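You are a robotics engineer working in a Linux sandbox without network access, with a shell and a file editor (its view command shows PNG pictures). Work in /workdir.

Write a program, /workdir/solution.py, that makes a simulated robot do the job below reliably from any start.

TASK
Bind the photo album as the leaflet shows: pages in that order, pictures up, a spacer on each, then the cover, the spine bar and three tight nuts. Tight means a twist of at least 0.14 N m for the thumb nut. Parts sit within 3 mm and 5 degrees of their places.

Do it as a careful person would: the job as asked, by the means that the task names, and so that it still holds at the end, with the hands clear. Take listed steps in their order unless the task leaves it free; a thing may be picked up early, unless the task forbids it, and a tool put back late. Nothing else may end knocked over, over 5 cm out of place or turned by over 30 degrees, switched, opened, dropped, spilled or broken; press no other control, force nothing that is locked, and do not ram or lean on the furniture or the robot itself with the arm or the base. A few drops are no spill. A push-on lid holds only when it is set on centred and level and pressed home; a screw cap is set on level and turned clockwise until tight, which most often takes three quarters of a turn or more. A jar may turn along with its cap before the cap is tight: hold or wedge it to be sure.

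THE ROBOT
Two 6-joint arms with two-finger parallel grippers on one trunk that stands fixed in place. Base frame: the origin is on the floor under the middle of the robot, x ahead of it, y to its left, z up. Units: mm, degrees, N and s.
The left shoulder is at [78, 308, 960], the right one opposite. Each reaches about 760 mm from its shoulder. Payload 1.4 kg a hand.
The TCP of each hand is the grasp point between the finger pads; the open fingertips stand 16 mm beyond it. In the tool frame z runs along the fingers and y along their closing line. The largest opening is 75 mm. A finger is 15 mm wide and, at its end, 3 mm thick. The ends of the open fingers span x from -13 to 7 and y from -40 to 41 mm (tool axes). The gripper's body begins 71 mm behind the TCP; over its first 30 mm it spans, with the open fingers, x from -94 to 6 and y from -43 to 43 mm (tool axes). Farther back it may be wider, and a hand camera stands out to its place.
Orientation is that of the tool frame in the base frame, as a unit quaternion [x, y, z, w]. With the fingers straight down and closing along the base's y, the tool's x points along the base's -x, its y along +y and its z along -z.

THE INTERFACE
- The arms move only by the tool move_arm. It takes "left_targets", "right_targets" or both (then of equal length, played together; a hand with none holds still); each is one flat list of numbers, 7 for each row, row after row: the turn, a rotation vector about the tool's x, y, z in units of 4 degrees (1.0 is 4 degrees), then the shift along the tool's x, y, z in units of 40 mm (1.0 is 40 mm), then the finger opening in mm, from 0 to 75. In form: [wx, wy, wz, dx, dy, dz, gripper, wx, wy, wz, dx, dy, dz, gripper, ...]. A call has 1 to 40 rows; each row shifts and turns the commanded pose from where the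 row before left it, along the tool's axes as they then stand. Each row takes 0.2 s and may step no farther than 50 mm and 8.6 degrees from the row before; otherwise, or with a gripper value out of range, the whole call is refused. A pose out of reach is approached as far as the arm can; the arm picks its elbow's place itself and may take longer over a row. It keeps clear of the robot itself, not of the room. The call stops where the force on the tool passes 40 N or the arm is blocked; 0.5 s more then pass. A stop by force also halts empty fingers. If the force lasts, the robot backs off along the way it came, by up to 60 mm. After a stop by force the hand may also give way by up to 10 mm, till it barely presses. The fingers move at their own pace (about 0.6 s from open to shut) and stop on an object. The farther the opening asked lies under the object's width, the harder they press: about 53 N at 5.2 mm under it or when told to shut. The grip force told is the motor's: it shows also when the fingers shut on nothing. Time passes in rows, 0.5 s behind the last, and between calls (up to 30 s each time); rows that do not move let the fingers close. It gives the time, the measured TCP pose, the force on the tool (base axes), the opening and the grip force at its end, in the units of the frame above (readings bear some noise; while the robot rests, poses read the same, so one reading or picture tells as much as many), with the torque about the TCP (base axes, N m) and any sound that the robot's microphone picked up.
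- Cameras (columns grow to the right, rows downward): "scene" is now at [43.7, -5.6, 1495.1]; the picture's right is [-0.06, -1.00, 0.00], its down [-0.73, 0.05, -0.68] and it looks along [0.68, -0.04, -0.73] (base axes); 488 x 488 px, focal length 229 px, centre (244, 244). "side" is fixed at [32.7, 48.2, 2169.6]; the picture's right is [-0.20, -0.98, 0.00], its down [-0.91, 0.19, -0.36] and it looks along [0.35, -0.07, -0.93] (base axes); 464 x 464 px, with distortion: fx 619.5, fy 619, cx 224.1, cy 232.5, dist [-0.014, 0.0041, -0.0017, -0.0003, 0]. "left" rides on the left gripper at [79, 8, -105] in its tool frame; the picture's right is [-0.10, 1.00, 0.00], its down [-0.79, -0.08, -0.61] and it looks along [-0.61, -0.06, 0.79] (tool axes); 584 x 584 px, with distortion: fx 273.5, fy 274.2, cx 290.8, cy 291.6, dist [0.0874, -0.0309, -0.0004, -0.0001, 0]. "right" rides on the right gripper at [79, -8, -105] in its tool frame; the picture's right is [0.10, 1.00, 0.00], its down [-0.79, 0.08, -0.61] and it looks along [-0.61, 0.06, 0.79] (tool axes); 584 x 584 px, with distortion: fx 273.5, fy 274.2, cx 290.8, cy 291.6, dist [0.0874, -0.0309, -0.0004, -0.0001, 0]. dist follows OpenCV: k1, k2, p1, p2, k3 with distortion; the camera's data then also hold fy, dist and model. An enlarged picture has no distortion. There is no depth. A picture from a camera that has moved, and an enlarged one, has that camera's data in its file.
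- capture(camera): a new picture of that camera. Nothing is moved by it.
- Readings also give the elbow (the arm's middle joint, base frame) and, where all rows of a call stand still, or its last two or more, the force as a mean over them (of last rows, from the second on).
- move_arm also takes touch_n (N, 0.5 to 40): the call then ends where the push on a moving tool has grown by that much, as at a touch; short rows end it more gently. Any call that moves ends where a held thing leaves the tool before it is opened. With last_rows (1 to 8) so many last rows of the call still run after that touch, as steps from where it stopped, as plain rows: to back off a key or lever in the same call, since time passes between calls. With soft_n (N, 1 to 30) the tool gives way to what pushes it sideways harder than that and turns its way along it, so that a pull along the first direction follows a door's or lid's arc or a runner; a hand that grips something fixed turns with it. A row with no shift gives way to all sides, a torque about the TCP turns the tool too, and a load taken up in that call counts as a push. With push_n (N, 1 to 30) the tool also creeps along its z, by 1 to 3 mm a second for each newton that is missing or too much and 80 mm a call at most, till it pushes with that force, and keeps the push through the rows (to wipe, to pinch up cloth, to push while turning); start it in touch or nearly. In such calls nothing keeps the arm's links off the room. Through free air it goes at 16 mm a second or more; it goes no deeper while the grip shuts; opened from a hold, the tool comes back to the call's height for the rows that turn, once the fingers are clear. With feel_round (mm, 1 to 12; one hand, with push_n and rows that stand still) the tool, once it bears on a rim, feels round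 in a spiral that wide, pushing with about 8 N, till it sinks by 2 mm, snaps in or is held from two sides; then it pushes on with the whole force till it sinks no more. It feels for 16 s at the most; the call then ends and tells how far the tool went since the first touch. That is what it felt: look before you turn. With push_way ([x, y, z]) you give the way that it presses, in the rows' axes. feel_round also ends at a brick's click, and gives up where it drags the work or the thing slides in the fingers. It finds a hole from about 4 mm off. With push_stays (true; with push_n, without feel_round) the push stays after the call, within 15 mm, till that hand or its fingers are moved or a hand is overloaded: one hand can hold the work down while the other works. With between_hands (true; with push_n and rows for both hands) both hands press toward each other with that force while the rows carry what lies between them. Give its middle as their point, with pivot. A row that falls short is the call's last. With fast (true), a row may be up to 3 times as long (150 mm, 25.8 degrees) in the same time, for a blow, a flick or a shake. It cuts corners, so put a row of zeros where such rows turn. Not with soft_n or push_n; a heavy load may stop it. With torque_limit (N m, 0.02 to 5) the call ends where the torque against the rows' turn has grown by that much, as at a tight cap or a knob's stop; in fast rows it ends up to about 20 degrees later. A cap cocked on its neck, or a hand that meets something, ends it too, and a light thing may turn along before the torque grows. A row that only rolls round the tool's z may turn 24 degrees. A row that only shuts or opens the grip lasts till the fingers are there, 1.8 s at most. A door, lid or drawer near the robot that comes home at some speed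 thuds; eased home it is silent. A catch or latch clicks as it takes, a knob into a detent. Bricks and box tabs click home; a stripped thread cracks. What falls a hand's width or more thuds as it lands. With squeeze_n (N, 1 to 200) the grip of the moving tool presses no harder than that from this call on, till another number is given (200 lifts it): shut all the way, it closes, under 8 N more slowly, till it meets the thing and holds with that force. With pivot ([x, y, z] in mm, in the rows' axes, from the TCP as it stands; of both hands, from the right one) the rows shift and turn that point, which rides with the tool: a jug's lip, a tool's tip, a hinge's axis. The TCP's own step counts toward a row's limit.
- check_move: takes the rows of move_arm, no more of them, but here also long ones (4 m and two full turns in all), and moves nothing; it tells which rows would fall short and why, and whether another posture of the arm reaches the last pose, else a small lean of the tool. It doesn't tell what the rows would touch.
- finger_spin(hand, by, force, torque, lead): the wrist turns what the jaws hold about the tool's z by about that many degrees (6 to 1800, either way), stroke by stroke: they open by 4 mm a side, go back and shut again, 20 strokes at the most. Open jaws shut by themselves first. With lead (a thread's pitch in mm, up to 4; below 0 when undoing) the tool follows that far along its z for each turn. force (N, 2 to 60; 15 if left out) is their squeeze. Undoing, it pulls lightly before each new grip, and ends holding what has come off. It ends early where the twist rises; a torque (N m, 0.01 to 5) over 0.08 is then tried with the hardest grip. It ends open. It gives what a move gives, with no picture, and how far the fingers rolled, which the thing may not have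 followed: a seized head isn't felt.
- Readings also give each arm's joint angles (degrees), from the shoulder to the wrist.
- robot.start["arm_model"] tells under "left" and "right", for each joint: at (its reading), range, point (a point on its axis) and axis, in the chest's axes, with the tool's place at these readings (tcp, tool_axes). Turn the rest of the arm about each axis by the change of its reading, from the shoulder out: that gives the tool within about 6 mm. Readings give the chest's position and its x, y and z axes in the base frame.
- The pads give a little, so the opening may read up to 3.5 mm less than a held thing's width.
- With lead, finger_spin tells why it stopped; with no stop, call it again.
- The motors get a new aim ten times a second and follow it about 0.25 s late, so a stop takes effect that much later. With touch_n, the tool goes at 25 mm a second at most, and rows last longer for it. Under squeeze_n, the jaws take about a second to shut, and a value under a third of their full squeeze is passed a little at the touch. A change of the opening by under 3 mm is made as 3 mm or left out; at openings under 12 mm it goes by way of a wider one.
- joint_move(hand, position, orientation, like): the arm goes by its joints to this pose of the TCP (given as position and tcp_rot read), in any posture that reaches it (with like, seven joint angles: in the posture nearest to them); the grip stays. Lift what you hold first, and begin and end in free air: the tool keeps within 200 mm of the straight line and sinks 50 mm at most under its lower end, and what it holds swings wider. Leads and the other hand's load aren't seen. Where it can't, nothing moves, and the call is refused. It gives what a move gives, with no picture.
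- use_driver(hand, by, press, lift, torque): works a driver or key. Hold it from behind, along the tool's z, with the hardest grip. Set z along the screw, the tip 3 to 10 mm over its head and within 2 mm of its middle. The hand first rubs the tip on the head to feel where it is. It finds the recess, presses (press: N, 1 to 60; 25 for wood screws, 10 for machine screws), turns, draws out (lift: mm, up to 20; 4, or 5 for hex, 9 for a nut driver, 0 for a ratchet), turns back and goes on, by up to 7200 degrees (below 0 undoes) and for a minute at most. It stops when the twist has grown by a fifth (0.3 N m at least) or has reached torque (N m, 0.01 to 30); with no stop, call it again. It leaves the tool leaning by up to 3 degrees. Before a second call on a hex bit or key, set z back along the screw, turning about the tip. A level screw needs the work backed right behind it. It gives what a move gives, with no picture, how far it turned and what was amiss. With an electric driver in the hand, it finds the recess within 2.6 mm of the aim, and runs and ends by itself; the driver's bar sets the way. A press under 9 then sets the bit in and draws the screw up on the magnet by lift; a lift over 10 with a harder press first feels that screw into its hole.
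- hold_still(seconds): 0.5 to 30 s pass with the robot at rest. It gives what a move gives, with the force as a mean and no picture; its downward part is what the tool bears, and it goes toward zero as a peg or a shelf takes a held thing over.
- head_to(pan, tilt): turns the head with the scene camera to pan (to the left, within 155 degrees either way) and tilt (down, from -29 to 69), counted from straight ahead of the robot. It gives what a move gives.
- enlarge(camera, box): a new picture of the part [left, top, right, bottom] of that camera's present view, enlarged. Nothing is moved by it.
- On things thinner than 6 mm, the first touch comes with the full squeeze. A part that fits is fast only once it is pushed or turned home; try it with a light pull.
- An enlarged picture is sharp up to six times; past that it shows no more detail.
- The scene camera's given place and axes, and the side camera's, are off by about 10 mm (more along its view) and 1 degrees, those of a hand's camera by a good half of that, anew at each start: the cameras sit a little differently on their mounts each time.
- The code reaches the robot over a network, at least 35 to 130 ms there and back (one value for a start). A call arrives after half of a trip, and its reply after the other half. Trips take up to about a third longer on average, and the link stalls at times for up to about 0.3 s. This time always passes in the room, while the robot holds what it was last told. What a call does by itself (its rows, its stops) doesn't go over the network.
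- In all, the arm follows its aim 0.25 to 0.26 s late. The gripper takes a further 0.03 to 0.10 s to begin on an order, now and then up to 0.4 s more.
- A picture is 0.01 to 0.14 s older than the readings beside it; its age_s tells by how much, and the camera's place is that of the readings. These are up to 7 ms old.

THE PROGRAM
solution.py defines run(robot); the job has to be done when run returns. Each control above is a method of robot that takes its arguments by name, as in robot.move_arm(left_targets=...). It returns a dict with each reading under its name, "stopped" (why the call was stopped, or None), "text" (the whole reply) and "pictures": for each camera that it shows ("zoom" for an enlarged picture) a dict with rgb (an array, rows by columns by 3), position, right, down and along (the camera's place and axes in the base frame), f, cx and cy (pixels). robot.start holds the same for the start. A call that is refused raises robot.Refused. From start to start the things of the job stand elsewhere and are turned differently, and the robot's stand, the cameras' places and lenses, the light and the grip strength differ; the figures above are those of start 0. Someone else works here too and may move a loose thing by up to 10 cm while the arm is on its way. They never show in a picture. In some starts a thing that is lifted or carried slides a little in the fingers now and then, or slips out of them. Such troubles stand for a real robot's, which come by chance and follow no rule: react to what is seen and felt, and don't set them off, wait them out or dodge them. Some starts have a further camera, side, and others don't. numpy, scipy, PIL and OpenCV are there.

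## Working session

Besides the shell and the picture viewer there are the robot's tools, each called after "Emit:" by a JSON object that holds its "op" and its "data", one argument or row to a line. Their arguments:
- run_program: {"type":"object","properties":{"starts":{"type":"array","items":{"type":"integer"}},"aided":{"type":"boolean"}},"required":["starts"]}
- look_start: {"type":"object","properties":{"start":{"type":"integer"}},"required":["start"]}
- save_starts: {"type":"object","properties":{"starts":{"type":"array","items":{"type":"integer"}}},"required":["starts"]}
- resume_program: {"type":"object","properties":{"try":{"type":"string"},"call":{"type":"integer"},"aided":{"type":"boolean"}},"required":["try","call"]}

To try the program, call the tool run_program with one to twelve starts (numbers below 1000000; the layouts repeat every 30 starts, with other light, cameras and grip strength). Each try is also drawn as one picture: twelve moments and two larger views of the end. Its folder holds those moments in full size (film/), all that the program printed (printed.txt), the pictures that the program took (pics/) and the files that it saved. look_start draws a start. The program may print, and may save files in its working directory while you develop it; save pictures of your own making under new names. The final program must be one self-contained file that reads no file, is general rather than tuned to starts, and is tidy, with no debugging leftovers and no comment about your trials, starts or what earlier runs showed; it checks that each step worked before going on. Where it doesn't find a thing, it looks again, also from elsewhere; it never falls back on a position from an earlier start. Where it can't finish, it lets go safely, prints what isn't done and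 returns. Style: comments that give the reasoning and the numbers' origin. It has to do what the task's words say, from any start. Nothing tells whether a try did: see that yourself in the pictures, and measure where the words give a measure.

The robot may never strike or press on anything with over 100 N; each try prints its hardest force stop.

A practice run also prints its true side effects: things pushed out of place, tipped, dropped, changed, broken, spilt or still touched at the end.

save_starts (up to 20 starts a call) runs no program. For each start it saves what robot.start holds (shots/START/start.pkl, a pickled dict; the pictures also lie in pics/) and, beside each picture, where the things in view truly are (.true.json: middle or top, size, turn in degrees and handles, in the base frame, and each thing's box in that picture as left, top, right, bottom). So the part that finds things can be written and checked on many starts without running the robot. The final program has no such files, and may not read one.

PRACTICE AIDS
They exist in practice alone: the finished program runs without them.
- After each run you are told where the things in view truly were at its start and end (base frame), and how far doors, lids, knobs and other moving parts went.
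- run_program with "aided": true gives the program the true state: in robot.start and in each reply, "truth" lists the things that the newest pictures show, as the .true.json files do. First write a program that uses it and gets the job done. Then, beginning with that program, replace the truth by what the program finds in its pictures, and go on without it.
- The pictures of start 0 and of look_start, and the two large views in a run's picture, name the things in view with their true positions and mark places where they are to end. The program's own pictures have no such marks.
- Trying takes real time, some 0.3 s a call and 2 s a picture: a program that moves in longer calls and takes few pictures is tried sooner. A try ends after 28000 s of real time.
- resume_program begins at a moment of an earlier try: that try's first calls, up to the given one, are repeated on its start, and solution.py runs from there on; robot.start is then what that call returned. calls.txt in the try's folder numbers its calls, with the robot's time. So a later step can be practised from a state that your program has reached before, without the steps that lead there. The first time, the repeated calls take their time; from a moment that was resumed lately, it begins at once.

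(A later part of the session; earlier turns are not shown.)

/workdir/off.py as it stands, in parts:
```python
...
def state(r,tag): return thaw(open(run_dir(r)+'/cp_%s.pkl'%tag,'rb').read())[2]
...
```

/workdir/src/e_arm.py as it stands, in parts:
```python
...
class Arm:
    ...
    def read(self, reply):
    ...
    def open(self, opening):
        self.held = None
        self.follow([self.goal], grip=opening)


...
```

Emit:
{"op": "run_program", "data": {
  "starts": [60,68,71,75,88,63,83,76,80,77,69,64],
  "aided": true
}}

```text
start 60: the program ran to its end; ended at 2236 s after 1397 calls; force stops 0; side effects: none; picture: runs/034_start60/film.png
truly, at the start (base frame, mm): purple album page middle [520.0, -295.0, 824.0], turned 90.0 degrees; spacer strip middle [530.0, 123.0, 756.0], turned -90.0 degrees; blue album page middle [520.0, -397.0, 824.0], turned 90.0 degrees; spacer strip middle [530.0, 167.0, 756.0], turned -90.0 degrees; green album page middle [520.0, -227.0, 824.0], turned 90.0 degrees; spacer strip middle [530.0, 211.0, 756.0], turned -90.0 degrees; yellow album page middle [520.0, -363.0, 824.0], turned 90.0 degrees; spacer strip middle [530.0, 255.0, 756.0], turned -90.0 degrees; orange album page middle [520.0, -431.0, 824.0], turned 90.0 degrees; spacer strip middle [530.0, 299.0, 756.0], turned -90.0 degrees; red album page middle [520.0, -261.0, 824.0], turned 90.0 degrees; spacer strip middle [530.0, 343.0, 756.0], turned -90.0 degrees; album front cover middle [520.0, -330.0, 818.0], turned 90.0 degrees; spine bar middle [530.0, 387.0, 758.0], turned -90.0 degrees; thumb nut middle [469.0, -88.0, 747.0], turned -44.0 degrees; thumb nut middle [392.0, -51.0, 747.0], turned -168.0 degrees
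truly, at the end (base frame, mm): purple album page middle [528.0, -40.0, 782.0], turned -180.0 degrees; spacer strip middle [594.0, -41.0, 783.0], turned 180.0 degrees; blue album page middle [528.0, -40.0, 787.0], turned -180.0 degrees; spacer strip middle [594.0, -41.0, 788.0], turned -180.0 degrees; green album page middle [528.0, -40.0, 792.0], turned -180.0 degrees; spacer strip middle [594.0, -41.0, 792.0], turned -180.0 degrees; yellow album page middle [528.0, -40.0, 797.0], turned -180.0 degrees; spacer strip middle [594.0, -40.0, 797.0], turned -180.0 degrees; orange album page middle [528.0, -40.0, 803.0], turned -180.0 degrees; spacer strip middle [594.0, -41.0, 802.0], turned -180.0 degrees; red album page middle [529.0, -40.0, 809.0], turned -180.0 degrees; spacer strip middle [595.0, -40.0, 807.0], turned 180.0 degrees; album front cover middle [536.0, -40.0, 814.0], turned -179.0 degrees; spine bar middle [595.0, -39.0, 816.0], turned 180.0 degrees; thumb nut middle [595.0, 18.0, 826.0], turned -172.0 degrees; thumb nut middle [595.0, -98.0, 827.0], turned -173.0 degrees
Trying again: the right arm was stopped.
Trying again: the nut has slipped from the right hand.
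The album is bound.

start 68: the program ran to its end; ended at 1787 s after 1016 calls; force stops 0; side effects: none; picture: runs/034_start68/film.png
truly, at the start (base frame, mm): purple album page middle [420.0, -245.0, 824.0], turned 90.0 degrees; spacer strip middle [430.0, 173.0, 756.0], turned -90.0 degrees; blue album page middle [420.0, -347.0, 824.0], turned 90.0 degrees; spacer strip middle [430.0, 217.0, 756.0], turned -90.0 degrees; green album page middle [420.0, -177.0, 824.0], turned 90.0 degrees; spacer strip middle [430.0, 261.0, 756.0], turned -90.0 degrees; yellow album page middle [420.0, -313.0, 824.0], turned 90.0 degrees; spacer strip middle [430.0, 305.0, 756.0], turned -90.0 degrees; orange album page middle [420.0, -381.0, 824.0], turned 90.0 degrees; spacer strip middle [430.0, 349.0, 756.0], turned -90.0 degrees; red album page middle [420.0, -211.0, 824.0], turned 90.0 degrees; spacer strip middle [430.0, 393.0, 756.0], turned -90.0 degrees; album front cover middle [420.0, -280.0, 818.0], turned 90.0 degrees; spine bar middle [430.0, 437.0, 758.0], turned -90.0 degrees; thumb nut middle [296.0, 311.0, 747.0], turned 70.0 degrees; thumb nut middle [248.0, 252.0, 747.0], turned 44.0 degrees
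truly, at the end (base frame, mm): purple album page middle [428.0, 11.0, 782.0], turned 180.0 degrees; spacer strip middle [494.0, 10.0, 783.0], turned 180.0 degrees; blue album page middle [428.0, 11.0, 787.0], turned 180.0 degrees; spacer strip middle [494.0, 10.0, 788.0], turned 180.0 degrees; green album page middle [428.0, 11.0, 792.0], turned 180.0 degrees; spacer strip middle [493.0, 9.0, 792.0], turned 180.0 degrees; yellow album page middle [428.0, 11.0, 798.0], turned 180.0 degrees; spacer strip middle [493.0, 9.0, 797.0], turned 180.0 degrees; orange album page middle [428.0, 11.0, 803.0], turned 180.0 degrees; spacer strip middle [494.0, 10.0, 802.0], turned 180.0 degrees; red album page middle [428.0, 11.0, 809.0], turned 180.0 degrees; spacer strip middle [493.0, 10.0, 807.0], turned 180.0 degrees; album front cover middle [436.0, 11.0, 814.0], turned 180.0 degrees; spine bar middle [495.0, 11.0, 816.0], turned 180.0 degrees; thumb nut middle [494.0, 10.0, 827.0], turned -70.0 degrees; thumb nut middle [395.0, 18.0, 747.0], turned 58.0 degrees
Trying again: a nut is out of reach.
Trying again: a nut is out of reach.
Trying again: a nut is out of reach.
Going on, though a nut is out of reach.
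Trying again: a nut is out of reach.
Trying again: a nut is out of reach.
Trying again: a nut is out of reach.
Giving up, as a nut is out of reach. Not done: screwing on the left nut, checking the right nut, checking the middle nut, checking the left nut.

start 71: the program ran to its end; ended at 1322 s after 863 calls; force stops 0; side effects: none; picture: runs/034_start71/film.png
truly, at the start (base frame, mm): purple album page middle [520.0, -195.0, 824.0], turned 90.0 degrees; spacer strip middle [530.0, 223.0, 756.0], turned -90.0 degrees; blue album page middle [520.0, -297.0, 824.0], turned 90.0 degrees; spacer strip middle [530.0, 267.0, 756.0], turned -90.0 degrees; green album page middle [520.0, -127.0, 824.0], turned 90.0 degrees; spacer strip middle [530.0, 311.0, 756.0], turned -90.0 degrees; yellow album page middle [520.0, -263.0, 824.0], turned 90.0 degrees; spacer strip middle [530.0, 355.0, 756.0], turned -90.0 degrees; orange album page middle [520.0, -331.0, 824.0], turned 90.0 degrees; spacer strip middle [530.0, 399.0, 756.0], turned -90.0 degrees; red album page middle [520.0, -161.0, 824.0], turned 90.0 degrees; spacer strip middle [530.0, 443.0, 756.0], turned -90.0 degrees; album front cover middle [520.0, -230.0, 818.0], turned 90.0 degrees; spine bar middle [530.0, 487.0, 758.0], turned -90.0 degrees; thumb nut middle [367.0, 314.0, 747.0], turned 45.0 degrees; thumb nut middle [480.0, 57.0, 747.0], turned -108.0 degrees
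truly, at the end (base frame, mm): purple album page middle [528.0, 61.0, 782.0], turned -180.0 degrees; spacer strip middle [595.0, 60.0, 783.0], turned -180.0 degrees; blue album page middle [529.0, 61.0, 787.0], turned -179.0 degrees; spacer strip middle [595.0, 60.0, 788.0], turned -180.0 degrees; green album page middle [528.0, 61.0, 792.0], turned -180.0 degrees; spacer strip middle [595.0, 60.0, 793.0], turned -180.0 degrees; yellow album page middle [528.0, 61.0, 797.0], turned -180.0 degrees; spacer strip middle [594.0, 60.0, 798.0], turned -180.0 degrees; orange album page middle [528.0, 61.0, 802.0], turned -180.0 degrees; spacer strip middle [595.0, 61.0, 803.0], turned -179.0 degrees; red album page middle [529.0, 62.0, 807.0], turned 180.0 degrees; spacer strip middle [595.0, 60.0, 808.0], turned 180.0 degrees; album front cover middle [535.0, 62.0, 812.0], turned 180.0 degrees; spine bar middle [594.0, 61.0, 818.0], turned 179.0 degrees; thumb nut middle [594.0, 3.0, 833.0], turned -105.0 degrees; thumb nut middle [356.0, -41.0, 747.0], turned -150.0 degrees
Trying again: the spacer does not go on the posts.
Trying again: the left camera does not make out the posts.
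Trying again: the left camera does not make out the posts.
Trying again: the nut has slipped from the left hand.
Giving up, as only 2 of the three nuts can be found. Not done: screwing on the right nut, screwing on the middle nut, screwing on the left nut, checking the right nut, checking the middle nut, checking the left nut.

start 75: the program ran to its end; ended at 598 s after 302 calls; force stops 0; side effects: none; picture: runs/034_start75/film.png
truly, at the start (base frame, mm): purple album page middle [470.0, -295.0, 824.0], turned 90.0 degrees; spacer strip middle [480.0, 123.0, 756.0], turned -90.0 degrees; blue album page middle [470.0, -397.0, 824.0], turned 90.0 degrees; spacer strip middle [480.0, 167.0, 756.0], turned -90.0 degrees; green album page middle [470.0, -227.0, 824.0], turned 90.0 degrees; spacer strip middle [480.0, 211.0, 756.0], turned -90.0 degrees; yellow album page middle [470.0, -363.0, 824.0], turned 90.0 degrees; spacer strip middle [480.0, 255.0, 756.0], turned -90.0 degrees; orange album page middle [470.0, -431.0, 824.0], turned 90.0 degrees; spacer strip middle [480.0, 299.0, 756.0], turned -90.0 degrees; red album page middle [470.0, -261.0, 824.0], turned 90.0 degrees; spacer strip middle [480.0, 343.0, 756.0], turned -90.0 degrees; album front cover middle [470.0, -330.0, 818.0], turned 90.0 degrees; spine bar middle [480.0, 387.0, 758.0], turned -90.0 degrees; thumb nut middle [348.0, 300.0, 747.0], turned 97.0 degrees; thumb nut middle [583.0, -1.0, 747.0], turned 143.0 degrees
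truly, at the end (base frame, mm): purple album page middle [478.0, -39.0, 782.0], turned -180.0 degrees; spacer strip middle [544.0, -40.0, 783.0], turned -180.0 degrees; blue album page middle [478.0, -39.0, 787.0], turned -180.0 degrees; spacer strip middle [545.0, 128.0, 753.0], turned 74.0 degrees; green album page middle [470.0, -227.0, 824.0], turned 90.0 degrees; spacer strip middle [480.0, 211.0, 756.0], turned -90.0 degrees; yellow album page middle [470.0, -363.0, 824.0], turned 90.0 degrees; spacer strip middle [480.0, 255.0, 756.0], turned -90.0 degrees; orange album page middle [470.0, -431.0, 824.0], turned 90.0 degrees; spacer strip middle [480.0, 299.0, 756.0], turned -90.0 degrees; red album page middle [470.0, -261.0, 824.0], turned 90.0 degrees; spacer strip middle [480.0, 343.0, 756.0], turned -90.0 degrees; album front cover middle [470.0, -330.0, 818.0], turned 90.0 degrees; spine bar middle [480.0, 387.0, 758.0], turned -90.0 degrees; thumb nut middle [348.0, 300.0, 747.0], turned 97.0 degrees; thumb nut middle [583.0, -1.0, 747.0], turned 143.0 degrees
Trying again: a nut is out of reach.
Trying again: a nut is out of reach.
Trying again: a nut is out of reach.
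Going on, though a nut is out of reach.
Trying again: the spacer has slipped from the left hand.
Trying again: the spacer cannot be found where a hand could take it.
Trying again: the spacer cannot be found where a hand could take it.
Giving up, as the spacer cannot be found where a hand could take it. Not done: spacer (4 of 14 parts), page (5 of 14 parts), spacer (6 of 14 parts), page (7 of 14 parts), spacer (8 of 14 parts), page (9 of 14 parts), spacer (10 of 14 parts), page (11 of 14 parts), spacer (12 of 14 parts), cover (13 of 14 parts), spine bar (14 of 14 parts), screwing on the right nut, screwing on the middle nut, screwing on the left nut, checking the right nut, checking the middle nut, checking the left nut.

start 88: the program ran to its end; ended at 1822 s after 1075 calls; force stops 0; side effects: none; picture: runs/034_start88/film.png
truly, at the start (base frame, mm): purple album page middle [520.0, -145.0, 824.0], turned 90.0 degrees; spacer strip middle [530.0, 273.0, 756.0], turned -90.0 degrees; blue album page middle [520.0, -247.0, 824.0], turned 90.0 degrees; spacer strip middle [530.0, 317.0, 756.0], turned -90.0 degrees; green album page middle [520.0, -77.0, 824.0], turned 90.0 degrees; spacer strip middle [530.0, 361.0, 756.0], turned -90.0 degrees; yellow album page middle [520.0, -213.0, 824.0], turned 90.0 degrees; spacer strip middle [530.0, 405.0, 756.0], turned -90.0 degrees; orange album page middle [520.0, -281.0, 824.0], turned 90.0 degrees; spacer strip middle [530.0, 449.0, 756.0], turned -90.0 degrees; red album page middle [520.0, -111.0, 824.0], turned 90.0 degrees; spacer strip middle [530.0, 493.0, 756.0], turned -90.0 degrees; album front cover middle [520.0, -180.0, 818.0], turned 90.0 degrees; spine bar middle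 [530.0, 537.0, 758.0], turned -90.0 degrees; thumb nut middle [426.0, 627.0, 747.0], turned -85.0 degrees; thumb nut middle [417.0, 56.0, 747.0], turned -145.0 degrees
truly, at the end (base frame, mm): purple album page middle [528.0, 110.0, 782.0], turned 180.0 degrees; spacer strip middle [594.0, 109.0, 783.0], turned 180.0 degrees; blue album page middle [528.0, 110.0, 787.0], turned 180.0 degrees; spacer strip middle [594.0, 110.0, 788.0], turned 180.0 degrees; green album page middle [528.0, 110.0, 792.0], turned 180.0 degrees; spacer strip middle [594.0, 110.0, 792.0], turned 180.0 degrees; yellow album page middle [528.0, 110.0, 798.0], turned -180.0 degrees; spacer strip middle [594.0, 109.0, 797.0], turned 180.0 degrees; orange album page middle [529.0, 111.0, 803.0], turned 180.0 degrees; spacer strip middle [594.0, 110.0, 802.0], turned -180.0 degrees; red album page middle [529.0, 110.0, 809.0], turned -180.0 degrees; spacer strip middle [595.0, 110.0, 807.0], turned 180.0 degrees; album front cover middle [536.0, 110.0, 814.0], turned -180.0 degrees; spine bar middle [595.0, 110.0, 816.0], turned 180.0 degrees; thumb nut middle [495.0, 158.0, 747.0], turned -92.0 degrees; thumb nut middle [595.0, 110.0, 826.0], turned 109.0 degrees
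Trying again: a nut is out of reach.
Trying again: a nut is out of reach.
Trying again: a nut is out of reach.
Going on, though a nut is out of reach.
Trying again: the left camera does not make out the posts.
Trying again: a nut is out of reach.
Trying again: a nut is out of reach.
Trying again: a nut is out of reach.
Giving up, as a nut is out of reach. Not done: screwing on the left nut, checking the right nut, checking the middle nut, checking the left nut.

start 63: the program did not end by itself; ended at 57 s after 48 calls; force stops 0; side effects: none; picture: runs/034_start63/film.png
truly, at the start (base frame, mm): purple album page middle [420.0, -345.0, 824.0], turned 90.0 degrees; spacer strip middle [430.0, 73.0, 756.0], turned -90.0 degrees; blue album page middle [420.0, -447.0, 824.0], turned 90.0 degrees; spacer strip middle [430.0, 117.0, 756.0], turned -90.0 degrees; green album page middle [420.0, -277.0, 824.0], turned 90.0 degrees; spacer strip middle [430.0, 161.0, 756.0], turned -90.0 degrees; yellow album page middle [420.0, -413.0, 824.0], turned 90.0 degrees; spacer strip middle [430.0, 205.0, 756.0], turned -90.0 degrees; orange album page middle [420.0, -481.0, 824.0], turned 90.0 degrees; spacer strip middle [430.0, 249.0, 756.0], turned -90.0 degrees; red album page middle [420.0, -311.0, 824.0], turned 90.0 degrees; spacer strip middle [430.0, 293.0, 756.0], turned -90.0 degrees; album front cover middle [420.0, -380.0, 818.0], turned 90.0 degrees; spine bar middle [430.0, 337.0, 758.0], turned -90.0 degrees; thumb nut middle [431.0, 393.0, 747.0], turned 135.0 degrees; thumb nut middle [247.0, 243.0, 747.0], turned -126.0 degrees
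truly, at the end (base frame, mm): purple album page middle [420.0, -345.0, 824.0], turned 90.0 degrees; spacer strip middle [430.0, 73.0, 756.0], turned -90.0 degrees; blue album page middle [420.0, -447.0, 824.0], turned 90.0 degrees; spacer strip middle [430.0, 117.0, 756.0], turned -90.0 degrees; green album page middle [420.0, -277.0, 824.0], turned 90.0 degrees; spacer strip middle [430.0, 161.0, 756.0], turned -90.0 degrees; yellow album page middle [420.0, -413.0, 824.0], turned 90.0 degrees; spacer strip middle [430.0, 205.0, 756.0], turned -90.0 degrees; orange album page middle [420.0, -481.0, 824.0], turned 90.0 degrees; spacer strip middle [430.0, 249.0, 756.0], turned -90.0 degrees; red album page middle [420.0, -311.0, 824.0], turned 90.0 degrees; spacer strip middle [430.0, 293.0, 756.0], turned -90.0 degrees; album front cover middle [420.0, -380.0, 818.0], turned 90.0 degrees; spine bar middle [430.0, 337.0, 758.0], turned -90.0 degrees; thumb nut middle [431.0, 393.0, 747.0], turned 135.0 degrees; thumb nut middle [247.0, 243.0, 747.0], turned -126.0 degrees

start 83: the program ran to its end; ended at 1913 s after 1079 calls; force stops 0; side effects: none; picture: runs/034_start83/film.png
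truly, at the start (base frame, mm): purple album page middle [420.0, -195.0, 824.0], turned 90.0 degrees; spacer strip middle [430.0, 223.0, 756.0], turned -90.0 degrees; blue album page middle [420.0, -297.0, 824.0], turned 90.0 degrees; spacer strip middle [430.0, 267.0, 756.0], turned -90.0 degrees; green album page middle [420.0, -127.0, 824.0], turned 90.0 degrees; spacer strip middle [430.0, 311.0, 756.0], turned -90.0 degrees; yellow album page middle [420.0, -263.0, 824.0], turned 90.0 degrees; spacer strip middle [430.0, 355.0, 756.0], turned -90.0 degrees; orange album page middle [420.0, -331.0, 824.0], turned 90.0 degrees; spacer strip middle [430.0, 399.0, 756.0], turned -90.0 degrees; red album page middle [420.0, -161.0, 824.0], turned 90.0 degrees; spacer strip middle [430.0, 443.0, 756.0], turned -90.0 degrees; album front cover middle [420.0, -230.0, 818.0], turned 90.0 degrees; spine bar middle [430.0, 487.0, 758.0], turned -90.0 degrees; thumb nut middle [204.0, 292.0, 747.0], turned 83.0 degrees; thumb nut middle [266.0, 46.0, 747.0], turned -132.0 degrees
truly, at the end (base frame, mm): purple album page middle [428.0, 61.0, 782.0], turned 180.0 degrees; spacer strip middle [493.0, 61.0, 783.0], turned 180.0 degrees; blue album page middle [428.0, 61.0, 787.0], turned 180.0 degrees; spacer strip middle [493.0, 60.0, 788.0], turned 180.0 degrees; green album page middle [428.0, 61.0, 792.0], turned 180.0 degrees; spacer strip middle [493.0, 60.0, 792.0], turned 180.0 degrees; yellow album page middle [428.0, 61.0, 798.0], turned 180.0 degrees; spacer strip middle [493.0, 61.0, 797.0], turned 180.0 degrees; orange album page middle [428.0, 62.0, 803.0], turned 180.0 degrees; spacer strip middle [493.0, 61.0, 802.0], turned 180.0 degrees; red album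 page middle [428.0, 61.0, 808.0], turned 180.0 degrees; spacer strip middle [494.0, 60.0, 807.0], turned 180.0 degrees; album front cover middle [436.0, 61.0, 814.0], turned 180.0 degrees; spine bar middle [495.0, 61.0, 816.0], turned 180.0 degrees; thumb nut middle [374.0, 17.0, 747.0], turned 41.0 degrees; thumb nut middle [494.0, 61.0, 827.0], turned -145.0 degrees
Trying again: the left camera does not make out the posts.
Trying again: the left camera does not make out the posts.
Trying again: a nut is not where it should be.
Trying again: a nut is not where it should be.
Trying again: a nut is not where it should be.
Giving up, as a nut is not where it should be. Not done: screwing on the left nut, checking the right nut, checking the middle nut, checking the left nut.

start 76: the program ran to its end; ended at 1955 s after 1187 calls; force stops 0; side effects: none; picture: runs/034_start76/film.png
truly, at the start (base frame, mm): purple album page middle [470.0, -145.0, 824.0], turned 90.0 degrees; spacer strip middle [480.0, 273.0, 756.0], turned -90.0 degrees; blue album page middle [470.0, -247.0, 824.0], turned 90.0 degrees; spacer strip middle [480.0, 317.0, 756.0], turned -90.0 degrees; green album page middle [470.0, -77.0, 824.0], turned 90.0 degrees; spacer strip middle [480.0, 361.0, 756.0], turned -90.0 degrees; yellow album page middle [470.0, -213.0, 824.0], turned 90.0 degrees; spacer strip middle [480.0, 405.0, 756.0], turned -90.0 degrees; orange album page middle [470.0, -281.0, 824.0], turned 90.0 degrees; spacer strip middle [480.0, 449.0, 756.0], turned -90.0 degrees; red album page middle [470.0, -111.0, 824.0], turned 90.0 degrees; spacer strip middle [480.0, 493.0, 756.0], turned -90.0 degrees; album front cover middle [470.0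, -180.0, 818.0], turned 90.0 degrees; spine bar middle [480.0, 537.0, 758.0], turned -90.0 degrees; thumb nut middle [416.0, 113.0, 747.0], turned -120.0 degrees; thumb nut middle [325.0, 4.0, 747.0], turned 61.0 degrees
truly, at the end (base frame, mm): purple album page middle [478.0, 111.0, 782.0], turned 180.0 degrees; spacer strip middle [543.0, 110.0, 783.0], turned 180.0 degrees; blue album page middle [478.0, 111.0, 787.0], turned 180.0 degrees; spacer strip middle [543.0, 110.0, 788.0], turned 180.0 degrees; green album page middle [478.0, 111.0, 792.0], turned -180.0 degrees; spacer strip middle [543.0, 110.0, 792.0], turned -180.0 degrees; yellow album page middle [478.0, 111.0, 798.0], turned -180.0 degrees; spacer strip middle [543.0, 110.0, 797.0], turned 180.0 degrees; orange album page middle [478.0, 111.0, 803.0], turned -180.0 degrees; spacer strip middle [544.0, 110.0, 802.0], turned 180.0 degrees; red album page middle [478.0, 111.0, 809.0], turned 180.0 degrees; spacer strip middle [544.0, 110.0, 807.0], turned 180.0 degrees; album front cover middle [486.0, 111.0, 814.0], turned 180.0 degrees; spine bar middle [545.0, 111.0, 816.0], turned 180.0 degrees; thumb nut middle [544.0, 110.0, 826.0], turned 77.0 degrees; thumb nut middle [544.0, 52.0, 827.0], turned 54.0 degrees
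Trying again: the left camera does not make out the posts.
Trying again: the left camera does not make out the posts.
The album is bound.

start 80: the program ran to its end; ended at 2161 s after 1364 calls; force stops 0; side effects: none; picture: runs/034_start80/film.png
truly, at the start (base frame, mm): purple album page middle [520.0, -295.0, 824.0], turned 90.0 degrees; spacer strip middle [530.0, 123.0, 756.0], turned -90.0 degrees; blue album page middle [520.0, -397.0, 824.0], turned 90.0 degrees; spacer strip middle [530.0, 167.0, 756.0], turned -90.0 degrees; green album page middle [520.0, -227.0, 824.0], turned 90.0 degrees; spacer strip middle [530.0, 211.0, 756.0], turned -90.0 degrees; yellow album page middle [520.0, -363.0, 824.0], turned 90.0 degrees; spacer strip middle [530.0, 255.0, 756.0], turned -90.0 degrees; orange album page middle [520.0, -431.0, 824.0], turned 90.0 degrees; spacer strip middle [530.0, 299.0, 756.0], turned -90.0 degrees; red album page middle [520.0, -261.0, 824.0], turned 90.0 degrees; spacer strip middle [530.0, 343.0, 756.0], turned -90.0 degrees; album front cover middle [520.0, -330.0, 818.0], turned 90.0 degrees; spine bar middle [530.0, 387.0, 758.0], turned -90.0 degrees; thumb nut middle [391.0, 144.0, 747.0], turned -119.0 degrees; thumb nut middle [347.0, -42.0, 747.0], turned -90.0 degrees
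truly, at the end (base frame, mm): purple album page middle [528.0, -39.0, 782.0], turned 180.0 degrees; spacer strip middle [594.0, -40.0, 783.0], turned 180.0 degrees; blue album page middle [528.0, -39.0, 787.0], turned 180.0 degrees; spacer strip middle [594.0, -41.0, 788.0], turned 180.0 degrees; green album page middle [528.0, -40.0, 792.0], turned 180.0 degrees; spacer strip middle [594.0, -41.0, 792.0], turned 180.0 degrees; yellow album page middle [528.0, -40.0, 798.0], turned -180.0 degrees; spacer strip middle [594.0, -40.0, 797.0], turned -180.0 degrees; orange album page middle [528.0, -40.0, 803.0], turned -180.0 degrees; spacer strip middle [594.0, -40.0, 802.0], turned -180.0 degrees; red album page middle [529.0, -40.0, 809.0], turned -180.0 degrees; spacer strip middle [594.0, -40.0, 806.0], turned 179.0 degrees; album front cover middle [536.0, -40.0, 814.0], turned -180.0 degrees; spine bar middle [595.0, -39.0, 816.0], turned 180.0 degrees; thumb nut middle [594.0, -98.0, 827.0], turned -135.0 degrees; thumb nut middle [595.0, -40.0, 826.0], turned 99.0 degrees
Trying again: a nut is not where it should be.
The album is bound.

start 77: the program ran to its end; ended at 2124 s after 1392 calls; force stops 0; side effects: none; picture: runs/034_start77/film.png
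truly, at the start (base frame, mm): purple album page middle [520.0, -245.0, 824.0], turned 90.0 degrees; spacer strip middle [530.0, 173.0, 756.0], turned -90.0 degrees; blue album page middle [520.0, -347.0, 824.0], turned 90.0 degrees; spacer strip middle [530.0, 217.0, 756.0], turned -90.0 degrees; green album page middle [520.0, -177.0, 824.0], turned 90.0 degrees; spacer strip middle [530.0, 261.0, 756.0], turned -90.0 degrees; yellow album page middle [520.0, -313.0, 824.0], turned 90.0 degrees; spacer strip middle [530.0, 305.0, 756.0], turned -90.0 degrees; orange album page middle [520.0, -381.0, 824.0], turned 90.0 degrees; spacer strip middle [530.0, 349.0, 756.0], turned -90.0 degrees; red album page middle [520.0, -211.0, 824.0], turned 90.0 degrees; spacer strip middle [530.0, 393.0, 756.0], turned -90.0 degrees; album front cover middle [520.0, -280.0, 818.0], turned 90.0 degrees; spine bar middle [530.0, 437.0, 758.0], turned -90.0 degrees; thumb nut middle [356.0, 139.0, 747.0], turned -63.0 degrees; thumb nut middle [401.0, 293.0, 747.0], turned 179.0 degrees
truly, at the end (base frame, mm): purple album page middle [528.0, 11.0, 782.0], turned 180.0 degrees; spacer strip middle [593.0, 10.0, 783.0], turned 180.0 degrees; blue album page middle [528.0, 11.0, 787.0], turned 180.0 degrees; spacer strip middle [594.0, 9.0, 788.0], turned 180.0 degrees; green album page middle [528.0, 11.0, 792.0], turned 180.0 degrees; spacer strip middle [593.0, 10.0, 792.0], turned 180.0 degrees; yellow album page middle [528.0, 11.0, 798.0], turned 180.0 degrees; spacer strip middle [593.0, 9.0, 797.0], turned 180.0 degrees; orange album page middle [528.0, 11.0, 803.0], turned 180.0 degrees; spacer strip middle [594.0, 10.0, 802.0], turned 180.0 degrees; red album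 page middle [528.0, 11.0, 809.0], turned 180.0 degrees; spacer strip middle [594.0, 10.0, 807.0], turned 180.0 degrees; album front cover middle [536.0, 11.0, 814.0], turned 180.0 degrees; spine bar middle [595.0, 11.0, 816.0], turned 180.0 degrees; thumb nut middle [594.0, -48.0, 827.0], turned -97.0 degrees; thumb nut middle [594.0, 68.0, 826.0], turned 25.0 degrees
Trying again: the nut has slipped from the right hand.
Trying again: the right arm was stopped.
The album is bound.

start 69: the program ran to its end; ended at 1068 s after 951 calls; force stops 0; side effects: none; picture: runs/034_start69/film.png
truly, at the start (base frame, mm): purple album page middle [470.0, -195.0, 824.0], turned 90.0 degrees; spacer strip middle [480.0, 223.0, 756.0], turned -90.0 degrees; blue album page middle [470.0, -297.0, 824.0], turned 90.0 degrees; spacer strip middle [480.0, 267.0, 756.0], turned -90.0 degrees; green album page middle [470.0, -127.0, 824.0], turned 90.0 degrees; spacer strip middle [480.0, 311.0, 756.0], turned -90.0 degrees; yellow album page middle [470.0, -263.0, 824.0], turned 90.0 degrees; spacer strip middle [480.0, 355.0, 756.0], turned -90.0 degrees; orange album page middle [470.0, -331.0, 824.0], turned 90.0 degrees; spacer strip middle [480.0, 399.0, 756.0], turned -90.0 degrees; red album page middle [470.0, -161.0, 824.0], turned 90.0 degrees; spacer strip middle [480.0, 443.0, 756.0], turned -90.0 degrees; album front cover middle [470.0, -230.0, 818.0], turned 90.0 degrees; spine bar middle [480.0, 487.0, 758.0], turned -90.0 degrees; thumb nut middle [366.0, 364.0, 747.0], turned -66.0 degrees; thumb nut middle [249.0, 408.0, 747.0], turned -5.0 degrees
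truly, at the end (base frame, mm): purple album page middle [478.0, 60.0, 782.0], turned 180.0 degrees; spacer strip middle [545.0, 59.0, 783.0], turned -180.0 degrees; blue album page middle [479.0, 60.0, 787.0], turned -180.0 degrees; spacer strip middle [544.0, 59.0, 788.0], turned 180.0 degrees; green album page middle [479.0, 60.0, 792.0], turned -180.0 degrees; spacer strip middle [545.0, 59.0, 793.0], turned 180.0 degrees; yellow album page middle [479.0, 60.0, 797.0], turned -180.0 degrees; spacer strip middle [545.0, 59.0, 798.0], turned 180.0 degrees; orange album page middle [478.0, 60.0, 802.0], turned 180.0 degrees; spacer strip middle [544.0, 60.0, 803.0], turned 180.0 degrees; red album page middle [479.0, 59.0, 807.0], turned -180.0 degrees; spacer strip middle [544.0, 59.0, 808.0], turned -180.0 degrees; album front cover middle [576.0, 105.0, 833.0], turned -127.0 degrees; spine bar middle [300.0, -86.0, 743.0], turned 180.0 degrees; thumb nut middle [366.0, 364.0, 747.0], turned -66.0 degrees; thumb nut middle [249.0, 408.0, 747.0], turned -5.0 degrees
Trying again: the spine bar does not go on the posts.
Trying again: the spine bar does not go on the posts.
Trying again: the spine bar does not go on the posts.
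Giving up, as the spine bar does not go on the posts. Not done: spine bar (14 of 14 parts), screwing on the right nut, screwing on the middle nut, screwing on the left nut, checking the right nut, checking the middle nut, checking the left nut.

start 64: the program ran to its end; ended at 1421 s after 818 calls; force stops 0; side effects: none; picture: runs/034_start64/film.png
truly, at the start (base frame, mm): purple album page middle [420.0, -295.0, 824.0], turned 90.0 degrees; spacer strip middle [430.0, 123.0, 756.0], turned -90.0 degrees; blue album page middle [420.0, -397.0, 824.0], turned 90.0 degrees; spacer strip middle [430.0, 167.0, 756.0], turned -90.0 degrees; green album page middle [420.0, -227.0, 824.0], turned 90.0 degrees; spacer strip middle [430.0, 211.0, 756.0], turned -90.0 degrees; yellow album page middle [420.0, -363.0, 824.0], turned 90.0 degrees; spacer strip middle [430.0, 255.0, 756.0], turned -90.0 degrees; orange album page middle [420.0, -431.0, 824.0], turned 90.0 degrees; spacer strip middle [430.0, 299.0, 756.0], turned -90.0 degrees; red album page middle [420.0, -261.0, 824.0], turned 90.0 degrees; spacer strip middle [430.0, 343.0, 756.0], turned -90.0 degrees; album front cover middle [420.0, -330.0, 818.0], turned 90.0 degrees; spine bar middle [430.0, 387.0, 758.0], turned -90.0 degrees; thumb nut middle [369.0, -26.0, 747.0], turned -79.0 degrees; thumb nut middle [305.0, -98.0, 747.0], turned 162.0 degrees
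truly, at the end (base frame, mm): purple album page middle [428.0, -39.0, 782.0], turned 180.0 degrees; spacer strip middle [494.0, -40.0, 783.0], turned 180.0 degrees; blue album page middle [428.0, -39.0, 787.0], turned 180.0 degrees; spacer strip middle [493.0, -39.0, 788.0], turned 180.0 degrees; green album page middle [428.0, -39.0, 792.0], turned 180.0 degrees; spacer strip middle [494.0, -40.0, 793.0], turned 180.0 degrees; yellow album page middle [428.0, -39.0, 798.0], turned 180.0 degrees; spacer strip middle [494.0, -39.0, 798.0], turned 180.0 degrees; orange album page middle [429.0, -39.0, 803.0], turned -180.0 degrees; spacer strip middle [494.0, -39.0, 802.0], turned -180.0 degrees; red album page middle [428.0, -39.0, 809.0], turned 180.0 degrees; spacer strip middle [494.0, -40.0, 807.0], turned 180.0 degrees; album front cover middle [435.0, -39.0, 814.0], turned -180.0 degrees; spine bar middle [494.0, -39.0, 817.0], turned -180.0 degrees; thumb nut middle [369.0, -26.0, 747.0], turned -79.0 degrees; thumb nut middle [494.0, -98.0, 827.0], turned 113.0 degrees
Trying again: the right arm finds no free way.
Trying again: the right arm finds no free way.
Trying again: the right arm finds no free way.
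Going on, though the right arm finds no free way.
Trying again: a nut is not where it should be.
Trying again: a nut is not where it should be.
Trying again: a nut is not where it should be.
Giving up, as a nut is not where it should be. Not done: screwing on the middle nut, screwing on the left nut, checking the right nut, checking the middle nut, checking the left nut.
```

```bash
cd /workdir; for n in 60 68 71 75 88 63 83 76 80 77 69 64; do echo "== $n: $(grep -c TROUBLE runs/034_start$n/log.txt) troubles; $(grep -h 'DONE\|CRASH' runs/034_start$n/log.txt | head -1); $(grep CHECKPOINT runs/034_start$n/log.txt | tail -1)"; done; ./lg 034_start63 | tail -12 | cut -c1-220; tail -3 runs/034_start63/calls.txt; cat runs/034_start63/printed.txt
```

```text
== 60: 2 troubles; DONE call 1397 real 5277; CHECKPOINT n6 call 1396 real 5276
== 68: 8 troubles; DONE call 1016 real 3724; CHECKPOINT n2 call 985 real 3430
== 71: 5 troubles; DONE call 863 real 2199; CHECKPOINT p14 call 730 real 1870
== 75: 8 troubles; DONE call 302 real 957; CHECKPOINT p3 call 256 real 879
== 88: 9 troubles; DONE call 1075 real 4050; CHECKPOINT n2 call 1044 real 3827
== 63: 0 troubles; ; CHECKPOINT ready call 45 real 97
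== 83: 6 troubles; DONE call 1079 real 3708; CHECKPOINT n2 call 997 real 3186
== 76: 2 troubles; DONE call 1187 real 4076; CHECKPOINT n6 call 1186 real 4076
== 80: 1 troubles; DONE call 1364 real 5026; CHECKPOINT n6 call 1363 real 5025
== 77: 2 troubles; DONE call 1392 real 5344; CHECKPOINT n6 call 1391 real 5343
== 69: 4 troubles; DONE call 951 real 2489; CHECKPOINT p13 call 604 real 1286
== 64: 8 troubles; DONE call 818 real 2990; CHECKPOINT n1 call 767 real 2677
leaflet 0.9 [144.82  84.46 -36.14] 10 [3 1 5 2 0 4] [0.06 0.18 0.33 0.13 0.06 0.25] [1.29 1.47 1.81 0.97 0.95 1.12]
mount left 0.78 [ 0.45 -0.05 -0.45 -0.97  2.65  0.3 ] #34
  fix left 0.71 [-0.89  0.01 -0.   -3.96  2.6   8.97] [0.31 0.29 0.18 0.84 0.97 1.35] #35
  fix left 0.67 [ 0.13  0.18 -0.02  0.59 -0.2   0.38] [0.1  0.1  0.06 0.34 0.36 0.4 ] #36
  fix left 0.63 [ 0.03 -0.24  0.13  1.21  2.38  1.71] [0.07 0.1  0.07 0.33 0.17 0.26] #37
  fix left 0.64 [ 0.08  0.11 -0.18  0.41  0.17 -0.35] [0.07 0.07 0.06 0.18 0.2  0.23] #38
mount right 0.78 [-0.4  -0.05  0.44 -4.85  1.44  0.81] #39
  fix right 0.74 [-0.59  0.54 -3.39 -0.16 -1.63  5.78] [0.31 0.27 0.19 0.78 0.98 1.32] #40
  fix right 0.74 [ 0.08  0.18  0.04  0.63 -0.33  0.02] [0.09 0.09 0.06 0.31 0.36 0.37] #41
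  fix right 0.76 [-0.79  1.1   0.21  0.45  4.36  1.15] [0.06 0.09 0.07 0.31 0.13 0.23] #42
  fix right 0.68 [ 0.14  0.01  0.12 -1.32 -0.59 -0.  ] [0.09 0.07 0.06 0.2  0.22 0.28] #43
CHECKPOINT ready call 45 real 97
46 57.0 s enlarge
47 57.1 s enlarge
48 57.2 s enlarge
```

```bash
cd /workdir && grep -h "TEXT\|STOPPED" runs/034*/log.txt | grep -v "torque grew" | cut -c1-260 | head -50; grep -c FARTHER runs/034*/log.txt; grep -c MISGRIP runs/034*/log.txt
```

```text
TEXT 725 move_arm ['stopped in row 1 (right hand): the held thing left the tool; the commanded pose is now the measured one']
STOPPED right stopped in row 1 (right hand): the held thing left the tool; the commanded pose is now the measured one [11.   0.8  1.1] 19.3
STOPPED right stopped in row 5 (right hand): the held thing left the tool; the commanded pose is now the measured one [-0.1  0.7  0.2] 0.0
TEXT 835 move_arm ['stopped in row 3 (left hand): the held thing left the tool; the commanded pose is now the measured one']
STOPPED left stopped in row 3 (left hand): the held thing left the tool; the commanded pose is now the measured one [ 8.  -4.4  0.4] 0.0
TEXT 268 move_arm ['stopped in row 8 (left hand): the held thing left the tool; the commanded pose is now the measured one']
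STOPPED left stopped in row 8 (left hand): the held thing left the tool; the commanded pose is now the measured one [-0.5 -0.2  0.6] 0.0
TEXT 742 move_arm ['stopped in row 5 (right hand): the held thing left the tool; the commanded pose is now the measured one']
STOPPED right stopped in row 5 (right hand): the held thing left the tool; the commanded pose is now the measured one [-0.6 -0.7  1.3] 0.8
STOPPED right stopped in row 1 (right hand): the held thing left the tool; the commanded pose is now the measured one [-0.4 -0.3 -0.3] 0.0
runs/034_start60/log.txt:2
runs/034_start63/log.txt:0
runs/034_start64/log.txt:2
runs/034_start68/log.txt:4
runs/034_start69/log.txt:1
runs/034_start71/log.txt:4
runs/034_start75/log.txt:0
runs/034_start76/log.txt:1
runs/034_start77/log.txt:0
runs/034_start80/log.txt:2
runs/034_start83/log.txt:2
runs/034_start88/log.txt:1
runs/034_start60/log.txt:0
runs/034_start63/log.txt:0
runs/034_start64/log.txt:0
runs/034_start68/log.txt:0
runs/034_start69/log.txt:0
runs/034_start71/log.txt:0
runs/034_start75/log.txt:0
runs/034_start76/log.txt:0
runs/034_start77/log.txt:2
runs/034_start80/log.txt:0
runs/034_start83/log.txt:0
runs/034_start88/log.txt:0
```

```bash
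cd /workdir && ls runs/034_start63 | grep -v '^d0' | tr '\n' ' '; echo; free -g; python - <<'EOF'
exec(open('/workdir/off.py').read())
import tracemalloc
bench,order=state('034_start63','ready')
print(sorted(os.listdir('/workdir/runs/034_start63/pics'))[-8:])
EOF
```

```text
calls.txt cp_ready.pkl film film.png log.txt pics printed.txt solution.py 
               total        used        free      shared  buff/cache   available
Mem:               3           0           3           0           0           3
Swap:              0           0           0
['050_zoom.json', '050_zoom.png', '053_zoom.json', '053_zoom.png', '054_zoom.json', '054_zoom.png', '055_zoom.json', '055_zoom.png']
```

```bash
cd /workdir && for n in 60 77 71 75; do ./lg 034_start$n | cut -c1-200 | grep -B9 -A1 "^STOPPED.*held thing" | grep -v "^TEXT"; echo ------; done
```

```text
  hold [-2.71 -1.63 -5.85]
stroke 6 stops 0 turned 105 1.9 [ -0.9  -57.52  43.78] [-10.8  -8.2  -1. ] [0.07 0.05 0.12] 19.0 16.0
  hold [-1.5  -1.31 -5.36]
stroke 7 stops 0 turned 105 2.19 [ -0.9  -57.52  43.49] [-10.3  -7.9   0.5] [-0.02 -0.04  0.13] 19.3 15.8
  hold [-2.21 -0.5  -6.26]
stroke 8 stops 0 turned 105 2.48 [ -0.9  -57.52  43.19] [-1.7 -2.7  0. ] [-0.06  0.09  0.13] 19.0 16.2
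  locate nut [0.76] [-0.    0.   -0.   -0.12 -0.14 -0.1 ] [0.01 0.01 0.01 0.17 0.66 0.17] #253
  hold [-2.03  0.32 -6.99]
STOPPED right stopped in row 1 (right hand): the held thing left the tool; the commanded pose is now the measured one [11.   0.8  1.1] 19.3
TROUBLE Traceback (most recent call last):
--
CHECKPOINT n1 call 838 real 2645
=== NUT 1 clock 941.0 call 838
sweeps [('left', -10, -55), ('right', 65, -15)]
fasten 1 right 65.0 -15.0
fetch nut right [-267.58   48.83  -40.  ] 8.0 60
  locate nut [0.58] [-0.03  0.02 -0.   -1.87  0.36 -2.04] [0.28 0.28 0.01 0.39 0.82 0.53] #264
at grasp [ 0.03 -0.29  0.26 -0.34 -0.45 -0.15] [ 0.7 -0.1  2.6]
shut 18.8 16.1 [ 0.01 -0.13  0.4  -1.83 -1.85 -1.79] [-3.2 -1.7  2.2]
  locate nut [0.76] [ 0.27  0.46  0.   -0.23  0.8  -0.74] [0.55 0.55 0.01 0.5  1.14 0.26] #265
STOPPED right stopped in row 5 (right hand): the held thing left the tool; the commanded pose is now the measured one [-0.1  0.7  0.2] 0.0
TROUBLE Traceback (most recent call last):
------
  locate nut [0.7] [ 0.   -0.    0.   -0.81 -0.12 -0.94] [0.01 0.01 0.01 0.13 0.69 0.22] #241
  hold [ 1.26 -0.05 -0.63]
stroke 9 stops 0 turned 104 2.76 [  3.28 -57.21  43.45] [-10.   -9.2   0.3] [0.02 0.06 0.13] 18.9 16.6
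  hold [-1.49 -0.65 -1.63]
stroke 10 stops 0 turned 104 3.05 [  3.28 -57.21  43.16] [2.5 0.2 0.5] [0.04 0.   0.09] 19.1 16.8
  hold [-2.78 -2.03 -1.76]
stroke 11 stops 0 turned 105 3.34 [  3.28 -57.21  42.87] [-9.5 -9.3  0.9] [0.01 0.03 0.07] 18.9 17.0
  hold [0.95 2.2  6.91]
STOPPED right stopped in row 5 (right hand): the held thing left the tool; the commanded pose is now the measured one [-0.6 -0.7  1.3] 0.8
TROUBLE Traceback (most recent call last):
--
stroke 7 stops 0 turned 104 5.66 [  2.22 -57.99  41.06] [-9.2 -7.9  0.3] [-0.02 -0.06  0.19] 18.9 41.9
  hold [0.11 0.53 7.6 ]
stroke 8 stops 0 turned 104 5.95 [  2.22 -57.99  40.77] [-12.1 -10.1  -0.6] [ 0.13 -0.05  0.24] 18.3 42.3
  locate nut [0.72] [ 0.    0.    0.    0.18  0.15 -0.04] [0.01 0.01 0.01 0.12 0.71 0.2 ] #248
  hold [-1.83  0.2   0.38]
STOPPED right stopped in row 7 (right hand): the torque grew by the amount asked; the commanded pose is now the measured one [-3.2 -1.3 -2.5] 18.5
stroke 9 stops 1 turned 46 6.08 [  2.4  -57.84  40.44] [-1.4 -0.9 -1.3] [ 0.06  0.02 -0.06] 18.5 39.9
  hold [ 0.95 -0.97  2.39]
STOPPED right stopped in row 1 (right hand): the held thing left the tool; the commanded pose is now the measured one [-0.4 -0.3 -0.3] 0.0
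TROUBLE Traceback (most recent call last):
------
  fix left 0.41 [-0.01 -0.02  0.01  0.99  0.37  1.77] [0.23 0.25 0.22 0.77 0.3  0.61] #277
  FARTHER 0.25571854610195416 0.7571760221998766
  locate nut [0.76] [-0.51  3.69 -0.   -0.9   0.28 -7.72] [0.7  0.68 0.04 0.8  0.5  0.36] #278
  nut at [-1.51  3.06 64.02] [-2.25  3.17  0.13]
  fix left 0.63 [ 0.   -0.   -0.   -0.12  0.22  0.64] [0.21 0.24 0.22 0.67 0.23 0.41] #279
  locate nut [0.74] [ 0.01  0.08  0.    0.04 -0.03 -0.02] [0.58 0.55 0.01 0.67 0.42 0.25] #280
  nut at [ 0.47 -2.18 58.32] [-0.08 -0.05 -0.29]
peck 0 [-0.79  0.56 45.97] [-7.6  3.9  0.7]
STOPPED left stopped in row 3 (left hand): the held thing left the tool; the commanded pose is now the measured one [ 8.  -4.4  0.4] 0.0
TROUBLE Traceback (most recent call last):
------
CHECKPOINT p3 call 256 real 879
=== PART 3 spacer clock 542.6 call 256
way spacer [  0. -24.  11.] [ -7.75 -34.94   2.44] [ 0. -8. -0.] 8.0
  locate spacer [0.63] [ 0.01 -0.    0.08 -0.12  0.01  0.32] [0.21 0.1  0.06 0.18 0.23 0.21] #117
  locate spacer [0.8] [-0.01  0.12 -0.03 -0.41  0.03  0.31] [0.39 0.17 0.08 0.41 0.08 0.33] #118
at grasp [ 0.05  0.13 -0.02 -0.5  -0.07 -0.66] [ 3.1 -2.3 -1.7]
shut 21.3 10.0 [ 0.2   0.12 -0.04 -1.67  0.86 -1.92] [-0.7  0.3 -0.4]
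lifted 21.3 [ 0.5 -0.5 -3.1]
STOPPED left stopped in row 8 (left hand): the held thing left the tool; the commanded pose is now the measured one [-0.5 -0.2  0.6] 0.0
TROUBLE Traceback (most recent call last):
------
```

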